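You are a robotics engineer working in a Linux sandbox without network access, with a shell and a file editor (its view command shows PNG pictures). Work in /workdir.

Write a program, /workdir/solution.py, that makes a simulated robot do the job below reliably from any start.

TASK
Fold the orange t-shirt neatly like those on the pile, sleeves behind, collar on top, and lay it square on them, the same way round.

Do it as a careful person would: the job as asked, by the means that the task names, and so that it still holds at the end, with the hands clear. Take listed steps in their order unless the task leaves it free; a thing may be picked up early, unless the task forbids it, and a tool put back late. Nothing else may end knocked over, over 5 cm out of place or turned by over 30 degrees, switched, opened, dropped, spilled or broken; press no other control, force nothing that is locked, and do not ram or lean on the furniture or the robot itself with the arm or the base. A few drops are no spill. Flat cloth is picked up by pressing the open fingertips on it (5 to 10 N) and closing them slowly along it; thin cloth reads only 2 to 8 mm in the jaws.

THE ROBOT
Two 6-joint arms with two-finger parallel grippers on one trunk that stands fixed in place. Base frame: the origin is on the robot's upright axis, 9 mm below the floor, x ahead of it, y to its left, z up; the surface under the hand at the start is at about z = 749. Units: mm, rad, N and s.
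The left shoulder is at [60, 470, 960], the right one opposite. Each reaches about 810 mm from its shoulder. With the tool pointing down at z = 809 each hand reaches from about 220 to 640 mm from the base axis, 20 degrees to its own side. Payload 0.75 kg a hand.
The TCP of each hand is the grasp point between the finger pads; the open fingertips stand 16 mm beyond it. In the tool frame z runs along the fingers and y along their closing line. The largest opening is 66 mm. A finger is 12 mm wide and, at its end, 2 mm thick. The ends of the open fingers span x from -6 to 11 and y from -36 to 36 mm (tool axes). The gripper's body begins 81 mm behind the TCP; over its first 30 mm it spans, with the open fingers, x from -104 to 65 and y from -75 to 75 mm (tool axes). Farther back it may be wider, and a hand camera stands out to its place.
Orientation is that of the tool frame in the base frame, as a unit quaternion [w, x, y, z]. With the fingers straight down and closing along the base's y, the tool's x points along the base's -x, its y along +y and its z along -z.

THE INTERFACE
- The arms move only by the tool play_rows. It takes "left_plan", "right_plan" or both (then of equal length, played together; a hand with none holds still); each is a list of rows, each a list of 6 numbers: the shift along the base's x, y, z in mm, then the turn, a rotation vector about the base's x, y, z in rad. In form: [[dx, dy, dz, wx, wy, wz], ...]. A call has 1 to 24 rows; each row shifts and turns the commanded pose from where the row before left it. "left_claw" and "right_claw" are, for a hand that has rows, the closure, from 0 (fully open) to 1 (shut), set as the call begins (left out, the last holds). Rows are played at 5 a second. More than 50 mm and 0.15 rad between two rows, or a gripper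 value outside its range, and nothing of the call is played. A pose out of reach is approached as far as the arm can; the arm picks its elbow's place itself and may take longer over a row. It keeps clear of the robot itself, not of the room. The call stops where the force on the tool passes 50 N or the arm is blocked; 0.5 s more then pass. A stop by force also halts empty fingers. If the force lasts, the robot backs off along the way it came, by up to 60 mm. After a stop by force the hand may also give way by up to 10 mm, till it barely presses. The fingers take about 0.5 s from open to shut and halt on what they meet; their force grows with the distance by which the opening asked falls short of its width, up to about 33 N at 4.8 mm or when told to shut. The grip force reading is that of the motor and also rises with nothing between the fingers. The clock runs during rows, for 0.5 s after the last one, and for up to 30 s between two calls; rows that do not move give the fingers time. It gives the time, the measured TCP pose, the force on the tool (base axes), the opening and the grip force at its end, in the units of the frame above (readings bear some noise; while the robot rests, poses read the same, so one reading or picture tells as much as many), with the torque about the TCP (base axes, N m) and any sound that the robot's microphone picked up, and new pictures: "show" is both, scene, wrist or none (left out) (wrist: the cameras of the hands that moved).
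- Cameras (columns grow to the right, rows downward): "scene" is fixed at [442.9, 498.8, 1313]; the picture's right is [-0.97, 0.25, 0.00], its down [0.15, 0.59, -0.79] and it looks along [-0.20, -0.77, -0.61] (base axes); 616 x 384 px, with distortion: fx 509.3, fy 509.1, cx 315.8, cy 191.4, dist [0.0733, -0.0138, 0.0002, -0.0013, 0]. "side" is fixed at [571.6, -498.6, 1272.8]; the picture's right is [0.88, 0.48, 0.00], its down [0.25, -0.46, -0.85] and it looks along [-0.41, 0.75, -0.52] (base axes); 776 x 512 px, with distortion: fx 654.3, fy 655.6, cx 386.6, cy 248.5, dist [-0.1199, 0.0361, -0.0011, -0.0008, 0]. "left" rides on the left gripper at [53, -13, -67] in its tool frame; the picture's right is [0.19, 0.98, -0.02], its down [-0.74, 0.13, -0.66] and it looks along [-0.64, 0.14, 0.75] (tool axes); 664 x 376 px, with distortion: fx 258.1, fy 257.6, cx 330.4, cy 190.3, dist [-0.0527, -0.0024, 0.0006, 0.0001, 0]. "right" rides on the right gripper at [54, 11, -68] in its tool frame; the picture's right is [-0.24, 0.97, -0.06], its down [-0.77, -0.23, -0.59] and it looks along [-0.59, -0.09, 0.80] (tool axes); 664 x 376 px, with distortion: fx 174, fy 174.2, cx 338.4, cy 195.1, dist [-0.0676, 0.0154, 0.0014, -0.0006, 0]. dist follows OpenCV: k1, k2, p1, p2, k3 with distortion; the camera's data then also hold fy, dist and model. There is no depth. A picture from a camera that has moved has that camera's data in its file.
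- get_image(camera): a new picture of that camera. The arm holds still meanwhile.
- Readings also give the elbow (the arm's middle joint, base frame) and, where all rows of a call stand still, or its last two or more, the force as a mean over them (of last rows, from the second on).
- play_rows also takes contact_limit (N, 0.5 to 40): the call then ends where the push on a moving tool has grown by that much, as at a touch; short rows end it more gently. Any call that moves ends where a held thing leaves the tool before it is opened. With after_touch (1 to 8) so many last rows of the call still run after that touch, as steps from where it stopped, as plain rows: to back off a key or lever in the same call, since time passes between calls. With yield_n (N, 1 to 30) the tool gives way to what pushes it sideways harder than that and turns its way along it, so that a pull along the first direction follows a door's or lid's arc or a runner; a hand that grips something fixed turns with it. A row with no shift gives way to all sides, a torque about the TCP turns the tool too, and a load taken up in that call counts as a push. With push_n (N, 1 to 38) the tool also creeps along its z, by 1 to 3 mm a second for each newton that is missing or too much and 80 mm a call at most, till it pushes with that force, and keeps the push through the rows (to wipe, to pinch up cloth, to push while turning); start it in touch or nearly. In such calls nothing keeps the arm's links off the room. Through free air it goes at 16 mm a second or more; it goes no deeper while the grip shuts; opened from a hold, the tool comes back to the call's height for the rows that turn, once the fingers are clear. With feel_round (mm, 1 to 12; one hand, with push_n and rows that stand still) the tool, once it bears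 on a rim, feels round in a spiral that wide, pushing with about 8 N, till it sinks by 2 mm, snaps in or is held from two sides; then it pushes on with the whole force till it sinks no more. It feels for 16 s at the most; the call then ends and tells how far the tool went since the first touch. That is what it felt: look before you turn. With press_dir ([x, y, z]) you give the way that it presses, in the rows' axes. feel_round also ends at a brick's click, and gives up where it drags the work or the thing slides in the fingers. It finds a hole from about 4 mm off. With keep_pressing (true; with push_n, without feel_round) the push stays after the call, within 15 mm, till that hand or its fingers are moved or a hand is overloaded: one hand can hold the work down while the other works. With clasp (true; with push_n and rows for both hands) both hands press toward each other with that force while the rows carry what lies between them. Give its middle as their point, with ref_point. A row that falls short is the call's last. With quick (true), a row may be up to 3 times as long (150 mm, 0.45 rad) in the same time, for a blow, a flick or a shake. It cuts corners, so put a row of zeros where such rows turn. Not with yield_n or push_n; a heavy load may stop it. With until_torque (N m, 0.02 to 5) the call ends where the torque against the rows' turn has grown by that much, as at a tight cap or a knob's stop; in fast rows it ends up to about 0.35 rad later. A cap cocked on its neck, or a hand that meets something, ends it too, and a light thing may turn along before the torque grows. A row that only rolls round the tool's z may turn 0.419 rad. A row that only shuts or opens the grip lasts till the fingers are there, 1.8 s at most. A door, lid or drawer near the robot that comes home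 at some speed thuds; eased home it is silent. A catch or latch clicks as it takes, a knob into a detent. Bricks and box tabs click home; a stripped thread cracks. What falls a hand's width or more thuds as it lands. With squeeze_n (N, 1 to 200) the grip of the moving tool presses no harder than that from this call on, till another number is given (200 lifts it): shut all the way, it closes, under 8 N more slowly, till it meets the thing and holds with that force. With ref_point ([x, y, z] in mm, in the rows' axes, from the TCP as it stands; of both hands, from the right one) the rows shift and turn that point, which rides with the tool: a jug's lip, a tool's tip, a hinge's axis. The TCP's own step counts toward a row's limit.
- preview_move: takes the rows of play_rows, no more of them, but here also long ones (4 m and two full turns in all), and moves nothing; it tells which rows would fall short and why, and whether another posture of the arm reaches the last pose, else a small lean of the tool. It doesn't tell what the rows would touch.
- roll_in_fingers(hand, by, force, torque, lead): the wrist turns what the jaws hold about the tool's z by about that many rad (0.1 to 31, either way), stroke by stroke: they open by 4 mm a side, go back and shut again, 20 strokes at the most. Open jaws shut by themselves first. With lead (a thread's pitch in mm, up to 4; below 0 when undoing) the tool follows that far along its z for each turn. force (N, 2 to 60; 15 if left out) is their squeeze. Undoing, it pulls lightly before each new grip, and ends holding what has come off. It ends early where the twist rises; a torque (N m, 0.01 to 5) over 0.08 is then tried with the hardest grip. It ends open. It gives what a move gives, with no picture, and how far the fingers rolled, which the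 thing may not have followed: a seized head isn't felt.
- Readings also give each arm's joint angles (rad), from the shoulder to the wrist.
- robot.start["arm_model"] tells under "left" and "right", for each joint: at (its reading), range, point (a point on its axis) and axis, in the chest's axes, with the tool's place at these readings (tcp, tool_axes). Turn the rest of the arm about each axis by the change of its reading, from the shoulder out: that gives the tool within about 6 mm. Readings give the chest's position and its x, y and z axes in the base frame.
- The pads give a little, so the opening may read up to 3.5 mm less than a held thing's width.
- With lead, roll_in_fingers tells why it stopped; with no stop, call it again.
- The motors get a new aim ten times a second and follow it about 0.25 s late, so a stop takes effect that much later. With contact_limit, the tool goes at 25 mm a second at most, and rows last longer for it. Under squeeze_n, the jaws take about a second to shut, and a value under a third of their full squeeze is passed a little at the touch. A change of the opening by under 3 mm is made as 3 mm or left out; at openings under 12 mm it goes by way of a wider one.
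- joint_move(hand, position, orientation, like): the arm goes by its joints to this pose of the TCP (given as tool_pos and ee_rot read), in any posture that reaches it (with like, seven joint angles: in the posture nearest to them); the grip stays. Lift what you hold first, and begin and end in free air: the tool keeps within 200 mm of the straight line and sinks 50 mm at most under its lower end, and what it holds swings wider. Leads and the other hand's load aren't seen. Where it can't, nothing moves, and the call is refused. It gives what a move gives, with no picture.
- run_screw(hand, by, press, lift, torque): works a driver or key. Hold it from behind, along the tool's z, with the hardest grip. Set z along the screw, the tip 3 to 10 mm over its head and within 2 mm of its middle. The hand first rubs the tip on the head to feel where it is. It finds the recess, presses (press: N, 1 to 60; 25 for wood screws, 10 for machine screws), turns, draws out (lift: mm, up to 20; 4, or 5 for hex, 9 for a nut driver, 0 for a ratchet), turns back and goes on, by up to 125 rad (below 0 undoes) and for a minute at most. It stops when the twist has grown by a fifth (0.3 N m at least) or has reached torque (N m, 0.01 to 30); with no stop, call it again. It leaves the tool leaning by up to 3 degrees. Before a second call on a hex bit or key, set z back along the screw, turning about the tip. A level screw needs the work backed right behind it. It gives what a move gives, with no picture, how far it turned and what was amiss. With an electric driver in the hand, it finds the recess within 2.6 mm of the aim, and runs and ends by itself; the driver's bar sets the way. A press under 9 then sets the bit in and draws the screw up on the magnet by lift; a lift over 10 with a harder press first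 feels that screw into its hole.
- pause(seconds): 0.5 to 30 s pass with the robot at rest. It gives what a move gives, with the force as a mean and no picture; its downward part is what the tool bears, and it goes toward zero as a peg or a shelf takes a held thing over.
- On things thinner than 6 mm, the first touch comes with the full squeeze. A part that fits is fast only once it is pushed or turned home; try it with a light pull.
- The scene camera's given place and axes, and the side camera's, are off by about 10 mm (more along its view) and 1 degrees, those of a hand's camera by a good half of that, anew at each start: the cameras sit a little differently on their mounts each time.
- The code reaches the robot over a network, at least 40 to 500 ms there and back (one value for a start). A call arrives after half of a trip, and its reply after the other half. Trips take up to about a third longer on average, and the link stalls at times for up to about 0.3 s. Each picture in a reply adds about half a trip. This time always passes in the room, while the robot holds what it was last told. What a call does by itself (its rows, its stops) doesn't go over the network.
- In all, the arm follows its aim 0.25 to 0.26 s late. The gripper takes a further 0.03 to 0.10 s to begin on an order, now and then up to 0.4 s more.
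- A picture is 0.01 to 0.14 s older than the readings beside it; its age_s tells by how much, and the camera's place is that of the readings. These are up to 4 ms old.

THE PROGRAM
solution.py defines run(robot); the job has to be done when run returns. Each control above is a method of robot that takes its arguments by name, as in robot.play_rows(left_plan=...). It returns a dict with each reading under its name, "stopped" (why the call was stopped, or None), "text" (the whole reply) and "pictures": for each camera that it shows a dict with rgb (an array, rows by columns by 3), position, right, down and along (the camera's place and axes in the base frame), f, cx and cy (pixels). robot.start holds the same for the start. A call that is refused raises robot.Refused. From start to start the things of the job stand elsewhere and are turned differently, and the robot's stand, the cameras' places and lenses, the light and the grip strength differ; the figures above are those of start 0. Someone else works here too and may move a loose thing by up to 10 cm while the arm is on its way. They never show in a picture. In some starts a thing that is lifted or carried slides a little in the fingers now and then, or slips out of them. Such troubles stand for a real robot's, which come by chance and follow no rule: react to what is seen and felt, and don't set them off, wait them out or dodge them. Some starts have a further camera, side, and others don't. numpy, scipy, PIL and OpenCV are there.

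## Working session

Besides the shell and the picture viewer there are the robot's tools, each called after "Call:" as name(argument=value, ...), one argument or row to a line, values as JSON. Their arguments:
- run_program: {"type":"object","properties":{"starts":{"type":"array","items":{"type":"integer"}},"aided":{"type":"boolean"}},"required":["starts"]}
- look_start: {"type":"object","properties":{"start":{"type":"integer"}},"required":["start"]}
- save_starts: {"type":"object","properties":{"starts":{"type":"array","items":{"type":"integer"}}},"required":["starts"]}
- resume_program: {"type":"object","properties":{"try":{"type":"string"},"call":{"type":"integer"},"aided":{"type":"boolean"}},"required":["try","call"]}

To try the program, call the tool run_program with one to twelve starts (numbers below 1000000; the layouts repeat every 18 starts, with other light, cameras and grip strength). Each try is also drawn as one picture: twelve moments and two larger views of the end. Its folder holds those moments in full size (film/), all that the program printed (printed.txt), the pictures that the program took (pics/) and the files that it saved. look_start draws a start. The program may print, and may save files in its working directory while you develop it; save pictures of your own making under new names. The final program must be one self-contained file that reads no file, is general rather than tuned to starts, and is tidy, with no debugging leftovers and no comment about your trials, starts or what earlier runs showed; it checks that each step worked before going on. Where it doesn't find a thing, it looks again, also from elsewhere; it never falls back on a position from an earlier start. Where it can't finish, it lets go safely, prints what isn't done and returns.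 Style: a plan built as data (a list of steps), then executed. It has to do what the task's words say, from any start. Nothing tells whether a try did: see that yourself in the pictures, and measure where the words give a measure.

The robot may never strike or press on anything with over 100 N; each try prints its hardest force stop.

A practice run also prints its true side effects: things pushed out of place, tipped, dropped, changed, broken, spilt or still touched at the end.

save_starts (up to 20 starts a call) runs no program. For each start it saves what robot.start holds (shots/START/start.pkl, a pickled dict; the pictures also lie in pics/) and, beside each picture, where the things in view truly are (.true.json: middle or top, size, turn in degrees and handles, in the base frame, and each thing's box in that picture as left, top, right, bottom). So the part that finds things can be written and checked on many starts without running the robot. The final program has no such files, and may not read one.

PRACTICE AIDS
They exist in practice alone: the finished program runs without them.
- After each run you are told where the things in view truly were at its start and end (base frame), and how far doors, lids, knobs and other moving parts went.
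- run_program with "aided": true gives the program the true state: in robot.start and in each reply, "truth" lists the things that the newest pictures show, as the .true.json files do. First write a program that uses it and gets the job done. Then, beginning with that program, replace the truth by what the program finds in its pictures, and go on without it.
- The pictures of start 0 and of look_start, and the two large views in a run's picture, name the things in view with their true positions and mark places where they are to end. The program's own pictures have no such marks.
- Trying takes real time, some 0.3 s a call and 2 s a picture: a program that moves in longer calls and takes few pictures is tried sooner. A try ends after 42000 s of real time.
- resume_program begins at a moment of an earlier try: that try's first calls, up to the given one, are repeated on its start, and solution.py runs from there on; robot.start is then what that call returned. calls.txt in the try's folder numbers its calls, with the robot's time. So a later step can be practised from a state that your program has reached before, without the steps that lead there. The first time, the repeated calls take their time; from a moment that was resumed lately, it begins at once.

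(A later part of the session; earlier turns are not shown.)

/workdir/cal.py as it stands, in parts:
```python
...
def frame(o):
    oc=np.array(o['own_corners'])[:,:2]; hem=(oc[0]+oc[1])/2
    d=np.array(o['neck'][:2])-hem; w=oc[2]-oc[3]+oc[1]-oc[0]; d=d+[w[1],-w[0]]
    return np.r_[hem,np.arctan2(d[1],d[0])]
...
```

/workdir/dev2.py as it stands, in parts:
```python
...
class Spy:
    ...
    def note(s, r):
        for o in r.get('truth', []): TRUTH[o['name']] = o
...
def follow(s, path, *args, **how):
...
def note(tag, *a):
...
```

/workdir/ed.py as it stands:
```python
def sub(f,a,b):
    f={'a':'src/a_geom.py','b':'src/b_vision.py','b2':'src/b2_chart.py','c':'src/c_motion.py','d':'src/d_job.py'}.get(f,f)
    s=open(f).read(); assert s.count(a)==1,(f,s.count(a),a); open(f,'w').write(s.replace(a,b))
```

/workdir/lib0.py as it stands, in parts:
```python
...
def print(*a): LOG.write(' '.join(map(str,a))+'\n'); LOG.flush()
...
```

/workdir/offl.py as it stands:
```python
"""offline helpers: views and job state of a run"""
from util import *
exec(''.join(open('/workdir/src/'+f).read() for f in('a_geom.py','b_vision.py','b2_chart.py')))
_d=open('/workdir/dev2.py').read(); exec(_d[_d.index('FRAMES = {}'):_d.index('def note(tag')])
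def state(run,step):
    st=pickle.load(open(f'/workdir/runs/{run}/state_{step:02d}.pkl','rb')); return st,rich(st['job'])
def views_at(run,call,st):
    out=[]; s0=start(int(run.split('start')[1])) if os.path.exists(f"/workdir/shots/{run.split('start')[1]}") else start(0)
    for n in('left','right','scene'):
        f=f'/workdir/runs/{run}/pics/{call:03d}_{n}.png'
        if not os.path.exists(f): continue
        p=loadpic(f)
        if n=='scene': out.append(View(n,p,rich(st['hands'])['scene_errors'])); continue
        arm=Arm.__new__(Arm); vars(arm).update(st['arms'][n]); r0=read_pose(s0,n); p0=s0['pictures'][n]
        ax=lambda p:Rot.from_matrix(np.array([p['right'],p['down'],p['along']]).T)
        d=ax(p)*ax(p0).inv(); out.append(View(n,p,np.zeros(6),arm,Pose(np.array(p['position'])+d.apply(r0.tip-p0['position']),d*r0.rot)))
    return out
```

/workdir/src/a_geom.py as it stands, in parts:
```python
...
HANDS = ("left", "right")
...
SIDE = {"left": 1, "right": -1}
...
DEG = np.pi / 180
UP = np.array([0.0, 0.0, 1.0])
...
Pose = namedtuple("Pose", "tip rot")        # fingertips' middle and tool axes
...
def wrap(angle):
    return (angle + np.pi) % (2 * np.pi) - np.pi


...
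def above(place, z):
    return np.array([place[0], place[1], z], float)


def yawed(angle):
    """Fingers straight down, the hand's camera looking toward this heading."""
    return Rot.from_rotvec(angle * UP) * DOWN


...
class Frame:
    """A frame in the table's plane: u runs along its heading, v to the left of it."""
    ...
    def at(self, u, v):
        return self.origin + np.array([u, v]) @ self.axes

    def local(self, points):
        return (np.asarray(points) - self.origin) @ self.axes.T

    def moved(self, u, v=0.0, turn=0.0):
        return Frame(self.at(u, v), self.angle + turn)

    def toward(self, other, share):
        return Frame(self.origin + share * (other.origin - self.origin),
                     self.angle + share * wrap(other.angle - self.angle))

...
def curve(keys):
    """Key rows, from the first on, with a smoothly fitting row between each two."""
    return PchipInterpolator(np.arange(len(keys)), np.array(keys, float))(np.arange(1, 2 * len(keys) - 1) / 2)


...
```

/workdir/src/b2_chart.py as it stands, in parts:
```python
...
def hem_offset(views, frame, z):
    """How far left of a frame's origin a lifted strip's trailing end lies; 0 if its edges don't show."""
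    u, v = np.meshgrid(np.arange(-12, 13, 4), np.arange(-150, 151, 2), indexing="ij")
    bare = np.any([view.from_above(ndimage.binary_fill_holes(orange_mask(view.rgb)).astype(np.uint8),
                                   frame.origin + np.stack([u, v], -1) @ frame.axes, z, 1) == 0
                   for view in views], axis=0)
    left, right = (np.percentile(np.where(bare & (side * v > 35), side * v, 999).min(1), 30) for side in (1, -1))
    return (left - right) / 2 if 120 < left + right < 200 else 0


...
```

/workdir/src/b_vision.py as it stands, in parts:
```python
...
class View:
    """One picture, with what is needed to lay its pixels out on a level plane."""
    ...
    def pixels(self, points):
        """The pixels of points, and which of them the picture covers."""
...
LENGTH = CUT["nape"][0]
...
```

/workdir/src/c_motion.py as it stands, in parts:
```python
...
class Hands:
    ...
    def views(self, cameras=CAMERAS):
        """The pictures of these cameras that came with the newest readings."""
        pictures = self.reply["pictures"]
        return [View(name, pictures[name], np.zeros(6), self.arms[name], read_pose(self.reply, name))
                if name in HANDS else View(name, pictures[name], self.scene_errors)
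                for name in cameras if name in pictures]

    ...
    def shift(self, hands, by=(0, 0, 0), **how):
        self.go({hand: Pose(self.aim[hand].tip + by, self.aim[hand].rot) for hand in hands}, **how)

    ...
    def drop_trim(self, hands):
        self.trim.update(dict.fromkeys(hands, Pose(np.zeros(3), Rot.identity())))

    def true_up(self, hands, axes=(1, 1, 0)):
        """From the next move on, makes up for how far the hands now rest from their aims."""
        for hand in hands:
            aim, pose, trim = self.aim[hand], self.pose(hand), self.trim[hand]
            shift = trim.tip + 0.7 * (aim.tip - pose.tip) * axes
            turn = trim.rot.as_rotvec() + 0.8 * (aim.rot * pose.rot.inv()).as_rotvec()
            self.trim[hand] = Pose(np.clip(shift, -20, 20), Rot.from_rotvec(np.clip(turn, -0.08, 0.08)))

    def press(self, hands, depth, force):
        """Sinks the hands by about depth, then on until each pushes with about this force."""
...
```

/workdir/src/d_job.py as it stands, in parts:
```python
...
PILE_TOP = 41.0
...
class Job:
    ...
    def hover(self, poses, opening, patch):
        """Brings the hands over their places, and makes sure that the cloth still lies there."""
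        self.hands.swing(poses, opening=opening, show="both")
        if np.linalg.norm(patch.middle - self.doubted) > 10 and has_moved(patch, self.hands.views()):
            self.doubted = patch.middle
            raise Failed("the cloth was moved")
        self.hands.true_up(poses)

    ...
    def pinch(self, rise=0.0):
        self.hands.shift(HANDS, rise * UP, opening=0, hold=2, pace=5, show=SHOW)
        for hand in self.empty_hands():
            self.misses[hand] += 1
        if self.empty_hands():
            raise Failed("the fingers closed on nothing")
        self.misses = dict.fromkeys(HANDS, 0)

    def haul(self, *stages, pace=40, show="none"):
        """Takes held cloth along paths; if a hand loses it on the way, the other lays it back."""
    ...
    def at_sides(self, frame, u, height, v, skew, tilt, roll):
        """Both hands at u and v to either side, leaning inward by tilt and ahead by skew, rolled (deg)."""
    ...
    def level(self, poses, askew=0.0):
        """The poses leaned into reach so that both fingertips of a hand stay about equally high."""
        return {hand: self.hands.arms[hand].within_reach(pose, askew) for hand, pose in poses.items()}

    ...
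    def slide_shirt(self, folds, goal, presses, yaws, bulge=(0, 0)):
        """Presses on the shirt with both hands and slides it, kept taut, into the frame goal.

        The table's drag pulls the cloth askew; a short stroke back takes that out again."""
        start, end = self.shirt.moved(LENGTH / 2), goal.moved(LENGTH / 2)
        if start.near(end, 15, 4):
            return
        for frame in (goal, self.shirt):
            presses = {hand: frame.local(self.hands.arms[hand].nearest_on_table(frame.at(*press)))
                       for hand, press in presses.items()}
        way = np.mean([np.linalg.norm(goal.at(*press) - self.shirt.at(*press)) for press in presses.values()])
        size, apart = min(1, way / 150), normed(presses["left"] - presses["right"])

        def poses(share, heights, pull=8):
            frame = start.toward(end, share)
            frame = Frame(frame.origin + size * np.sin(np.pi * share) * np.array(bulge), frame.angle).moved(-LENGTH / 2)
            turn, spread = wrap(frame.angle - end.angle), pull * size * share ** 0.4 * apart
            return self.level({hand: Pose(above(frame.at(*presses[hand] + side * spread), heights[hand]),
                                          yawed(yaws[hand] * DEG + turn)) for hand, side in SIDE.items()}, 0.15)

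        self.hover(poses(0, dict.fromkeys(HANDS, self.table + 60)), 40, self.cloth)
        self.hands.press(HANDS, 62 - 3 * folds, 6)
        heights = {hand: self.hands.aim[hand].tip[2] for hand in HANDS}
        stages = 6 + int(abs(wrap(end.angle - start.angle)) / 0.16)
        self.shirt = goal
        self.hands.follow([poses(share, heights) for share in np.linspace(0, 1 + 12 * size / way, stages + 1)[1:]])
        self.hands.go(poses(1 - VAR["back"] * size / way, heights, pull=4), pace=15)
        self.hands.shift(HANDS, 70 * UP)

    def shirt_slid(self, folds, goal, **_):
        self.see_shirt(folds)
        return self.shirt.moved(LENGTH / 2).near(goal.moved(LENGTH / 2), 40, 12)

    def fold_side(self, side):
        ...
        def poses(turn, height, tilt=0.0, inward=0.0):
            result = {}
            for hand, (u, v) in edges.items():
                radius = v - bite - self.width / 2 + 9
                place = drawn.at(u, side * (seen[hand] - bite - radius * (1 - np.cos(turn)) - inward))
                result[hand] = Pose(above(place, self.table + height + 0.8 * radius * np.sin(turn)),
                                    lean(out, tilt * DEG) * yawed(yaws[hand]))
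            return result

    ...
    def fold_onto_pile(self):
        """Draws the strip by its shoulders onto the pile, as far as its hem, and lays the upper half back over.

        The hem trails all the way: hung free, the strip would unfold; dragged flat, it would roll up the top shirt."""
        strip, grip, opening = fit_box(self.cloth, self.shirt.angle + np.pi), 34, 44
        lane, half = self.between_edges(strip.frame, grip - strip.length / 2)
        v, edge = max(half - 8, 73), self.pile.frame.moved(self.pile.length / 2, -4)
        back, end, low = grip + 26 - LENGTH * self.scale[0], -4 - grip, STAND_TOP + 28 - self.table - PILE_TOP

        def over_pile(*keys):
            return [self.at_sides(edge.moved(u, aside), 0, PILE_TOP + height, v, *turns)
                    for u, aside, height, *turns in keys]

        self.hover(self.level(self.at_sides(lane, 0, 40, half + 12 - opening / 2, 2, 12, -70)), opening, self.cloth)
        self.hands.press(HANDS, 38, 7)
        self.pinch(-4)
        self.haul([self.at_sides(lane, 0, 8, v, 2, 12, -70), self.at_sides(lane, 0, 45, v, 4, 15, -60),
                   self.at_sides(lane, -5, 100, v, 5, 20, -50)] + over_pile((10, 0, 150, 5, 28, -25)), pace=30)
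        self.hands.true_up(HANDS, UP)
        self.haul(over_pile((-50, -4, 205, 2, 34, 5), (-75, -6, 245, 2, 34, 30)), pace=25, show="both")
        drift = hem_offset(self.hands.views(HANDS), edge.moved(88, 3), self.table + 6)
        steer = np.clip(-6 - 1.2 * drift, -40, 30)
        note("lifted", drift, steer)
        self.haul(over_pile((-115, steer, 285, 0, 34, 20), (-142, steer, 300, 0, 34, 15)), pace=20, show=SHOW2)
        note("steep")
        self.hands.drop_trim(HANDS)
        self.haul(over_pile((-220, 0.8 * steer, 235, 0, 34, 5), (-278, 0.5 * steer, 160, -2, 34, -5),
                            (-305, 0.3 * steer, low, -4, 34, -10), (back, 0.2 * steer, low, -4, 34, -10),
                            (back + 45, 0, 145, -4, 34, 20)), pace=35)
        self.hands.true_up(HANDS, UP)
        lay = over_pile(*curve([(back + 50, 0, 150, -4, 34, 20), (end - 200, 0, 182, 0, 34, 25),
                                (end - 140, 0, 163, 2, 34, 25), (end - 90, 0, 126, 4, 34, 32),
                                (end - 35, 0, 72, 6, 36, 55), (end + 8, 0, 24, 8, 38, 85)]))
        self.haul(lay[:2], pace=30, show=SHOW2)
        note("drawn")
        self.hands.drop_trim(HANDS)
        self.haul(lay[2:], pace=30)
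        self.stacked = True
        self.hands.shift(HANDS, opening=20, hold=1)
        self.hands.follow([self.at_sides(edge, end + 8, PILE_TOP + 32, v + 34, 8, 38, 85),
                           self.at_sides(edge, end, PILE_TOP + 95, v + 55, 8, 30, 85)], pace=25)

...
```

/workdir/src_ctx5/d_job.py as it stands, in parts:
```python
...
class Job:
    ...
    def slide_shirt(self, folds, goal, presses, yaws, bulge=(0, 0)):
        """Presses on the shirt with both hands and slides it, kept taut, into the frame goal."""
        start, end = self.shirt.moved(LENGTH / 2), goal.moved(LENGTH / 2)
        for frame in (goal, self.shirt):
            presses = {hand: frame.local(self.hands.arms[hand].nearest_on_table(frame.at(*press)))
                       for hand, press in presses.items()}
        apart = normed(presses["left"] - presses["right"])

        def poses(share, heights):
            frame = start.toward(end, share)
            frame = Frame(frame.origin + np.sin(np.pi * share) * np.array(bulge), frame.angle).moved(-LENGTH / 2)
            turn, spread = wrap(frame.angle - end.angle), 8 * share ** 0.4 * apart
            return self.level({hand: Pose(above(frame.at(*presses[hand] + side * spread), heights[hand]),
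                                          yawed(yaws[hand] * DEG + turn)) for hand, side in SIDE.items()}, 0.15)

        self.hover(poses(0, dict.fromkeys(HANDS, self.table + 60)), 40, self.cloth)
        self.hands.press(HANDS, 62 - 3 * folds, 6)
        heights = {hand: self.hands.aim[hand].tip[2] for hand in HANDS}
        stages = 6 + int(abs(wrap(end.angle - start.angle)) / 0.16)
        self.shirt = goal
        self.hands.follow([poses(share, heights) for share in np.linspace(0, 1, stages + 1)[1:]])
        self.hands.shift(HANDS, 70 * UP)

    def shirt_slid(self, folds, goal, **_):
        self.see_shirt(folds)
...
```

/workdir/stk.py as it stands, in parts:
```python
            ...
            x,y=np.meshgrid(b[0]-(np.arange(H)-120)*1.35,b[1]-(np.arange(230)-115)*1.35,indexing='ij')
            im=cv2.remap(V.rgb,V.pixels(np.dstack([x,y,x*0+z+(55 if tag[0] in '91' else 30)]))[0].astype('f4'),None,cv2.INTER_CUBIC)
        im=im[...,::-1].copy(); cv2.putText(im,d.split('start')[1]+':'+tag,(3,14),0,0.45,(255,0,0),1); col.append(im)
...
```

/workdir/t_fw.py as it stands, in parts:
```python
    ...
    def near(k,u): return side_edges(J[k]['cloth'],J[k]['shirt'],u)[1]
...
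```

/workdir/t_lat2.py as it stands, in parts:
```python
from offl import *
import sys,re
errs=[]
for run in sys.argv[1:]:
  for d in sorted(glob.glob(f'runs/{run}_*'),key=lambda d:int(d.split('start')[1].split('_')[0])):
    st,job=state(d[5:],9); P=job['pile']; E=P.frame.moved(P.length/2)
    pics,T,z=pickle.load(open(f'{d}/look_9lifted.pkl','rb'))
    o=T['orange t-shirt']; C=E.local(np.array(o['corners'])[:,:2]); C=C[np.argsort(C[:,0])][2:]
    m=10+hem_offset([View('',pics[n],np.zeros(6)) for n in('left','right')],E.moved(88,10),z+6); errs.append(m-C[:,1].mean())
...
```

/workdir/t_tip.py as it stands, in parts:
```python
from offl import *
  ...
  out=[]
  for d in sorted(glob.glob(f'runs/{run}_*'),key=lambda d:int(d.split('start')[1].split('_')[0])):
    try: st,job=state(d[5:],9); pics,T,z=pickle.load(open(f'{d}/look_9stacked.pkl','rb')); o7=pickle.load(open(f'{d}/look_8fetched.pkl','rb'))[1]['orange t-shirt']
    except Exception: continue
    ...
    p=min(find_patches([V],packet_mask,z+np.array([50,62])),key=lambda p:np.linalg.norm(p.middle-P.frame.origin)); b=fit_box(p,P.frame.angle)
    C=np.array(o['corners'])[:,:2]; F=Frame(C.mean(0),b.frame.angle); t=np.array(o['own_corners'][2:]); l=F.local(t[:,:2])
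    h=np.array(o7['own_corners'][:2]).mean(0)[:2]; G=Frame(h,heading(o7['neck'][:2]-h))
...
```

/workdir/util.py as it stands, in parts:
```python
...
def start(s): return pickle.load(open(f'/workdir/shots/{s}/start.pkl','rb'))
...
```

View /workdir/v/m.png

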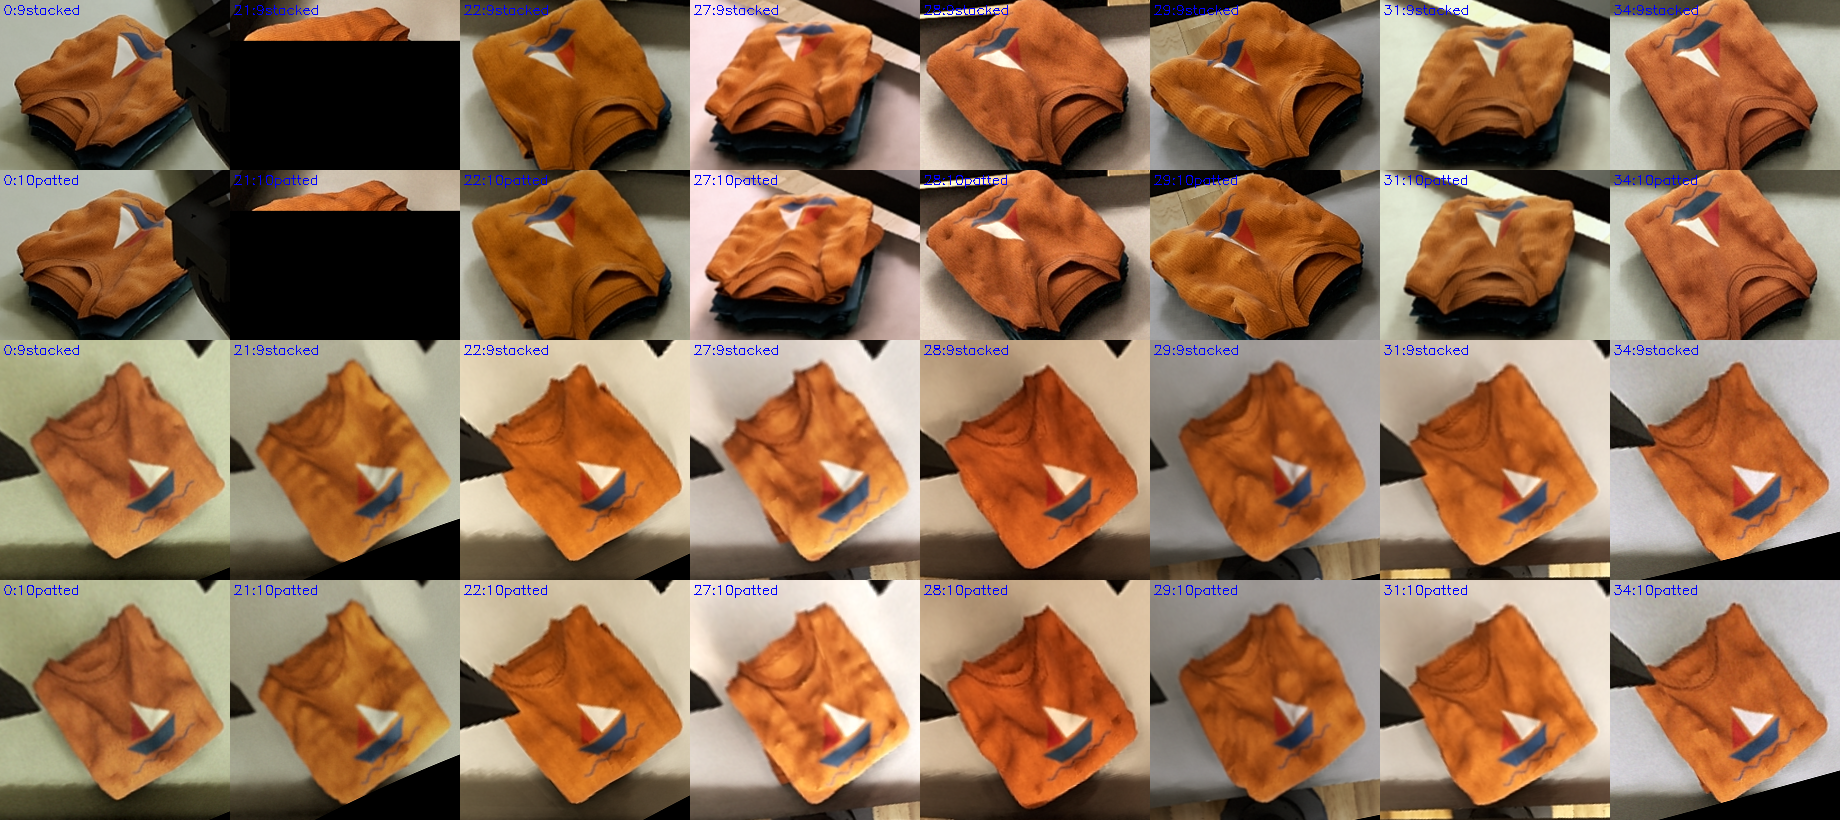

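```bash
cd /workdir && cat > t_tip2.py <<'E'
from offl import *
import sys,re
for run in sys.argv[1:]:
  for d in sorted(glob.glob(f'runs/{run}_*'),key=lambda d:int(d.split('start')[1].split('_')[0])):
    if not os.path.exists(f'{d}/look_9stacked.pkl'): continue
    st,job=state(d[5:],9); P=job['pile']; E=P.frame.moved(0,-4); far=[];near=[]
    for t in('8fetched','9lifted','9steep','9drawn','9stacked'):
        try: pics,T,z=pickle.load(open(f'{d}/look_{t}.pkl','rb'))
        except Exception: continue
        c=np.array(T['orange t-shirt']['own_corners'][2:]); l=E.local(c[:,:2]); n=E.local(T['orange t-shirt']['neck'][:2])[1]*(t!='9stacked')
        near.append(n-l[0,1]); far.append(l[1,1]-n)
    print(run,'%2s'%d.split('start')[1],'far',*['%3.0f'%x for x in far],' near',*['%3.0f'%x for x in near],'top %.0f'%(T['orange t-shirt']['top_z']-z))
E
python t_tip2.py 044 045; python t_tip.py 036 | sed 's/([-0-9]*)//g'; sed -i 's/z+(55 if/z+(55 if/' stk.py; python - <<'E'
import sys; sys.path.insert(0,'/workdir')
from offl import *
rows=[]
for tag,h in(('9steep',210),('9drawn',120)):
    row=[]
    for r in('045_start27','045_start31','045_start22','045_start28','045_start34','044_start28'):
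        pics,T,z=pickle.load(open(f'/workdir/runs/{r}/look_{tag}.pkl','rb')); b=np.array(T['orange t-shirt']['own_corners'][2:]).mean(0); V=View('',pics['scene'],np.zeros(6))
        (cx,cy),_=V.pixels(b); k=np.linalg.norm(V.place-b)/V.picture['f']*1.1
        im=cv2.warpAffine(V.rgb,np.array([[k,0,150-k*cx],[0,k,130-k*cy]]),(300,260),flags=cv2.INTER_CUBIC)[...,::-1].copy(); cv2.putText(im,r[9:]+tag,(3,14),0,0.45,(255,0,0),1); row.append(im)
    rows.append(np.hstack(row))
cv2.imwrite('/workdir/v/m.png',np.vstack(rows))
E
```

```text
044 16 far -52  83  87  90  98  near -78 -69 -73 -63  68 top 78
044 19 far -73  53  57  57  74  near -43 -46 -47 -47  40 top 79
044 21 far -77  57  57  61  85  near -45 -44 -45 -37  55 top 85
044 22 far -49  35  33  34  51  near -35  56  52  84  59 top 81
044 24 far -74  48  47  56  81  near -60 -59 -60 -56 -10 top 81
044 26 far -49  88  96  94  95  near -86 -64 -66 -58  91 top 75
044 27 far -69  39  44  52  66  near -47 -53 -54 -49  64 top 85
044 28 far -27  74  73  67  76  near -51  44  40  74 100 top 76
044 29 far -37  68  72  79  91  near -70 -49  61  85  76 top 79
044 30 far -61  42  42  62  67  near -55 -67 -69 -68  15 top 76
044 33 far -70  61  63  77  80  near -62 -55 -60 -57 -24 top 78
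045  0 far -69  62  65  88  87  near -59 -50 -51 -41  53 top 75
045 21 far -84  57  63  72  77  near -39 -44 -47 -41 -30 top 82
045 22 far -69  54  59  63  72  near -35  54  46  80  45 top 80
045 26 far -37  70  76  78  67  near -95 -79 -80 -58  73 top 74
045 27 far -78  52  57  81 106  near -59 -64 -67 -64  25 top 78
045 28 far -46  76  82  67  74  near -53 -43  25  49  28 top 72
045 29 far -55  39  45  51  62  near -52 -48 -48 -34  52 top 80
045 30 far -51  58  54  66  56  near -64 -69 -71 -59  60 top 78
045 31 far -68  33  33  33  54  near -53 -12  60  83  76 top 76
045 34 far -50  29  41  42  90  near -52 -52 -50 -40  53 top 79
036 18: -23,61,44 n-45,40 | 19: -4,59,46 n20,70 | 20: -63,104,45 n-26,63 | 21: -40,96,50 n-31,49 | 22: -19,76,47 n-28,44 | 24: -36,35,49 n-49,51 | 27: -55,94,54 n-44,48 | 29: -16,58,46 n-90,47 | 30: 8,70,41 n-78,40 | 32: -3,55,42 n-57,45 | 33: -25,62,51 n-7,41
```

View /workdir/v/m.png

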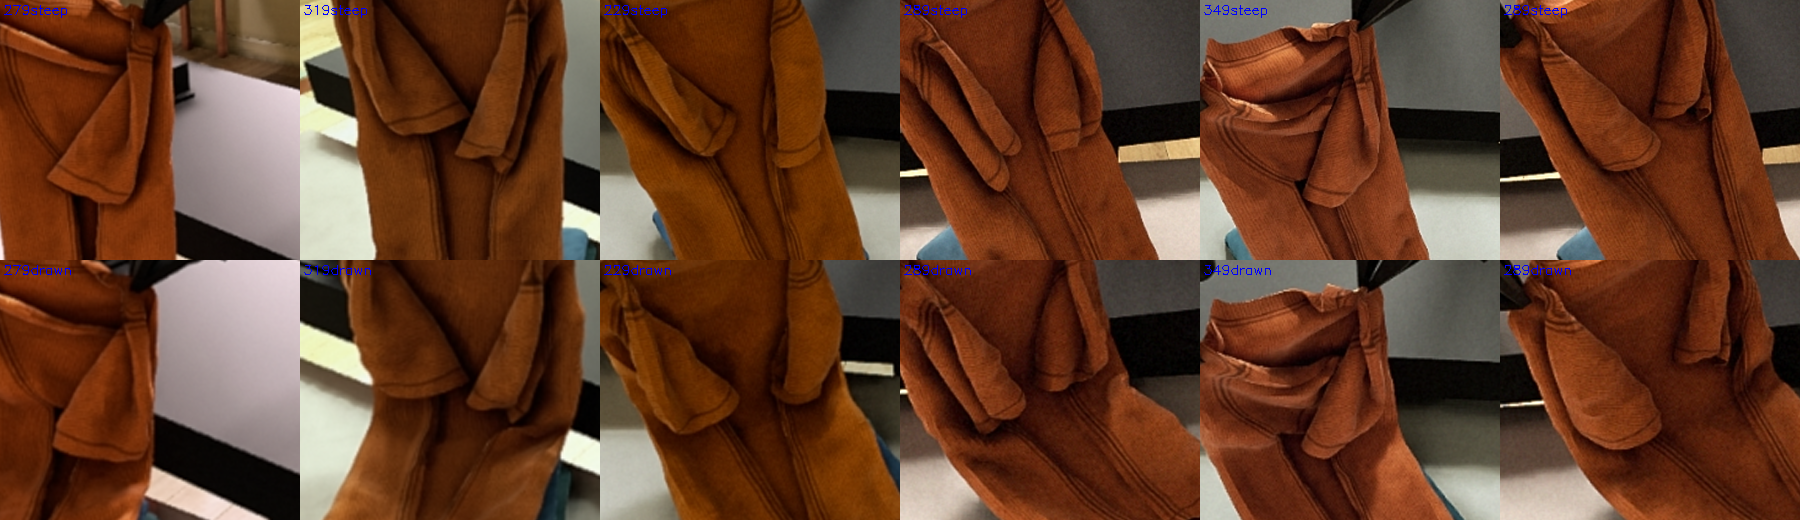

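```bash
cd /workdir && python - <<'E'
from ed import sub
sub('d','''        """Presses on the shirt with both hands and slides it, kept taut, into the frame goal.

        The table's drag pulls the cloth askew; a short stroke back takes that out again."""
''','''        """Presses on the shirt with both hands and slides it, kept taut, into the frame goal."""
''')
s=open('src/d_job.py').read()
a=s.index('        def poses(share, heights, pull=8):'); b=s.index('    def shirt_slid(self')
s=s[:a]+'''        def poses(share, heights):
            frame, taut = start.toward(end, share), share ** 0.4
            frame = Frame(frame.origin + size * np.sin(np.pi * share) * np.array(bulge), frame.angle).moved(-LENGTH / 2)
            turn, spread = wrap(frame.angle - end.angle), 7 * size * taut * apart
            return self.level({hand: Pose(above(frame.at(*presses[hand] + side * spread), heights[hand] - folds * taut),
                                          yawed(yaws[hand] * DEG + turn)) for hand, side in SIDE.items()}, 0.15)

        self.hover(poses(0, dict.fromkeys(HANDS, self.table + 60)), 40, self.cloth)
        self.hands.press(HANDS, 63 - 1.5 * folds, 7 + 0.75 * folds)
        heights = {hand: self.hands.aim[hand].tip[2] for hand in HANDS}
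        stages = 6 + int(abs(wrap(end.angle - start.angle)) / 0.16)
        self.shirt = goal
        self.hands.follow([poses(share, heights) for share in np.linspace(0, 1, stages + 1)[1:]])
        self.hands.shift(HANDS, 70 * UP)

'''+s[b:]
a=s.index('        def over_pile(*keys):'); b=s.index('        self.haul(lay[:2]')
s=s[:a]+'''        def over_pile(*keys):
            """Poses from u, shift to the left, height, narrowing, skew and roll; closer hands lean more."""
            return [self.at_sides(edge.moved(u, aside), 0, PILE_TOP + height, v - narrow, skew,
                                  34 + 0.48 * narrow + np.interp(roll, (-25, -10, 32, 85), (-6, 0, 0, 4)), roll)
                    for u, aside, height, narrow, skew, roll in keys]

        self.hover(self.level(self.at_sides(lane, 0, 40, half + 12 - opening / 2, 2, 12, -70)), opening, self.cloth)
        self.hands.press(HANDS, 38, 7)
        self.pinch(-4)
        self.haul([self.at_sides(lane, 0, 8, v, 2, 12, -70), self.at_sides(lane, 0, 45, v, 4, 15, -60),
                   self.at_sides(lane, -5, 100, v, 5, 20, -50)] + over_pile((10, 0, 150, 0, 5, -25)), pace=30)
        self.hands.true_up(HANDS, UP)
        self.haul(over_pile((-50, -4, 205, 0, 2, 5), (-75, -6, 245, 0, 2, 30)), pace=25, show="both")
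        drift = hem_offset(self.hands.views(HANDS), edge.moved(88, 11), self.table + 6)
        steer, n = np.clip(-6 - 1.2 * drift, -55, 35), VAR["narrow"]
        note("lifted", drift, steer)
        self.haul(over_pile((-115, steer, 285, 0, 0, 20), (-142, steer, 300, 0, 0, 15)), pace=20, show=SHOW2)
        note("steep")
        self.hands.drop_trim(HANDS)
        self.haul(over_pile((-220, 0.9 * steer, 235, 0, 0, 5), (-278, 0.8 * steer, 160, 0, -2, -5),
                            (-305, 0.7 * steer, low, 0, -4, -10), (back, 0.6 * steer, low, 0, -4, -10),
                            (back + 45, 0.2 * steer, 145, 0, -4, 20)), pace=35)
        self.hands.true_up(HANDS, UP)
        # The hands are closest while the hanging sleeves touch down, so that these fall inward.
        lay = over_pile(*curve([(back + 50, 0, 150, 0, -4, 20), (end - 200, 0, 182, n, 0, 25),
                                (end - 140, 0, 163, n, 2, 25), (end - 90, 0, 126, 0.8 * n, 4, 32),
                                (end - 35, 0, 72, 0.1 * n, 6, 55), (end + 8, 0, 24, -2, 8, 85)]))
'''+s[b:]
open('src/d_job.py','w').write(s)
sub('d','radius = v - bite - self.width / 2 + 9','radius = v - bite - self.width / 2 + 7')
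sub('d','grip + 26 - LENGTH','grip + 29 - LENGTH')
sub('b2','''    left, right = (np.percentile(np.where(bare & (side * v > 35), side * v, 999).min(1), 30) for side in (1, -1))
''','''    left, right = (np.percentile(np.where(bare & (side * v > 20), side * v, 999).min(1), 30) for side in (1, -1))
''')
E
cat > var.py <<'E'
def variant(k):
    return dict(narrow=28 if k in (9,0,4,8,1,6) else 18)
E
python t_lat.py 045 | cut -c1-8,26-; python t_lat2.py 044 045; python mk.py && for k in 9; do python mock2.py $k 2>&1 | sed -n '/STEP fold the shirt in half/,$p'; done
```

```text
045  0  | 112, -7 c-14 n -3|  32, -3 c-11 n  6| -32,-19 c-25 n -2| -30,-19 c -9 n -8 B -2 top 39
045 21  | 115,-35 c-28 n -3|  41,-17 c-12 n 17| -30,-26 c-21 n  3| -30,-27 c -9 n -1 B -4 top 41
045 22  | 106,-16 c-14 n  3|  29,-11 c-12 n  8| -45,-21 c-19 n  5| -45,-22 c -6 n  5 B -4 top 41
045 26  |  84, 95 c 94 n-28| -13,104 c 82 n-30| -58,102 c 79 n-18| -56,105 c 50 n-17 B -9 top 36
045 27  | 115,  8 c  5 n -2|  45, 20 c 17 n -6| -26,  6 c  3 n  6| -25,  5 c  2 n  2 B 4 top 42
045 28  | 110, -8 c -8 n-10|  37, -5 c -3 n -3| -30, -6 c -5 n -1| -27, -3 c  2 n -5 B -4 top 38
045 29  | 101, -4 c  2 n  7|  32, -1 c -0 n  7| -36, -4 c  1 n  9| -36, -4 c -2 n  7 B -1 top 36
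045 30  | 113, 31 c 26 n-16|  45, 15 c 13 n-48| -24,  9 c  6 n-11| -22,  6 c 16 n-12 B -3 top 37
045 31  | 109, -7 c  0 n  4|  33, -5 c  2 n -1| -31,-23 c-16 n  7| -31,-23 c -1 n  9 B -5 top 40
045 34  | 116, -2 c  1 n -5|  40,  3 c  9 n -9| -23,-15 c -7 n  1| -22,-14 c -8 n  3 B -5 top 40
16:4/-1 19:8/6 21:5/7 22:-5/-3 24:13/10 26:58/56 27:15/11 28:-1/-3 29:29/23 30:10/8 33:5/6 # STEP fold the shirt in half on the pile @61 t108
   RISK right [548. -59. 738.] [  11.   52. -166.] True 18.1
   RISK right [548. -59. 775.] [  13.   55. -154.] True 18.2
# STEP pat the shirt flat @75 t139
# STEP slide the pile back to its place @80 t158
The orange shirt lies folded on the pile.Traceback (most recent call last):
  File "/workdir/t_lat2.py", line 6, in <module>
    st,job=state(d[5:],9); P=job['pile']; E=P.frame.moved(P.length/2)
           ~~~~~^^^^^^^^^
  File "/workdir/offl.py", line 6, in state
    st=pickle.load(open(f'/workdir/runs/{run}/state_{step:02d}.pkl','rb')); return st,rich(st['job'])
                   ~~~~^^^^^^^^^^^^^^^^^^^^^^^^^^^^^^^^^^^^^^^^^^^^^^^^^^
FileNotFoundError: [Errno 2] No such file or directory: '/workdir/runs/044_start34/state_09.pkl'
```

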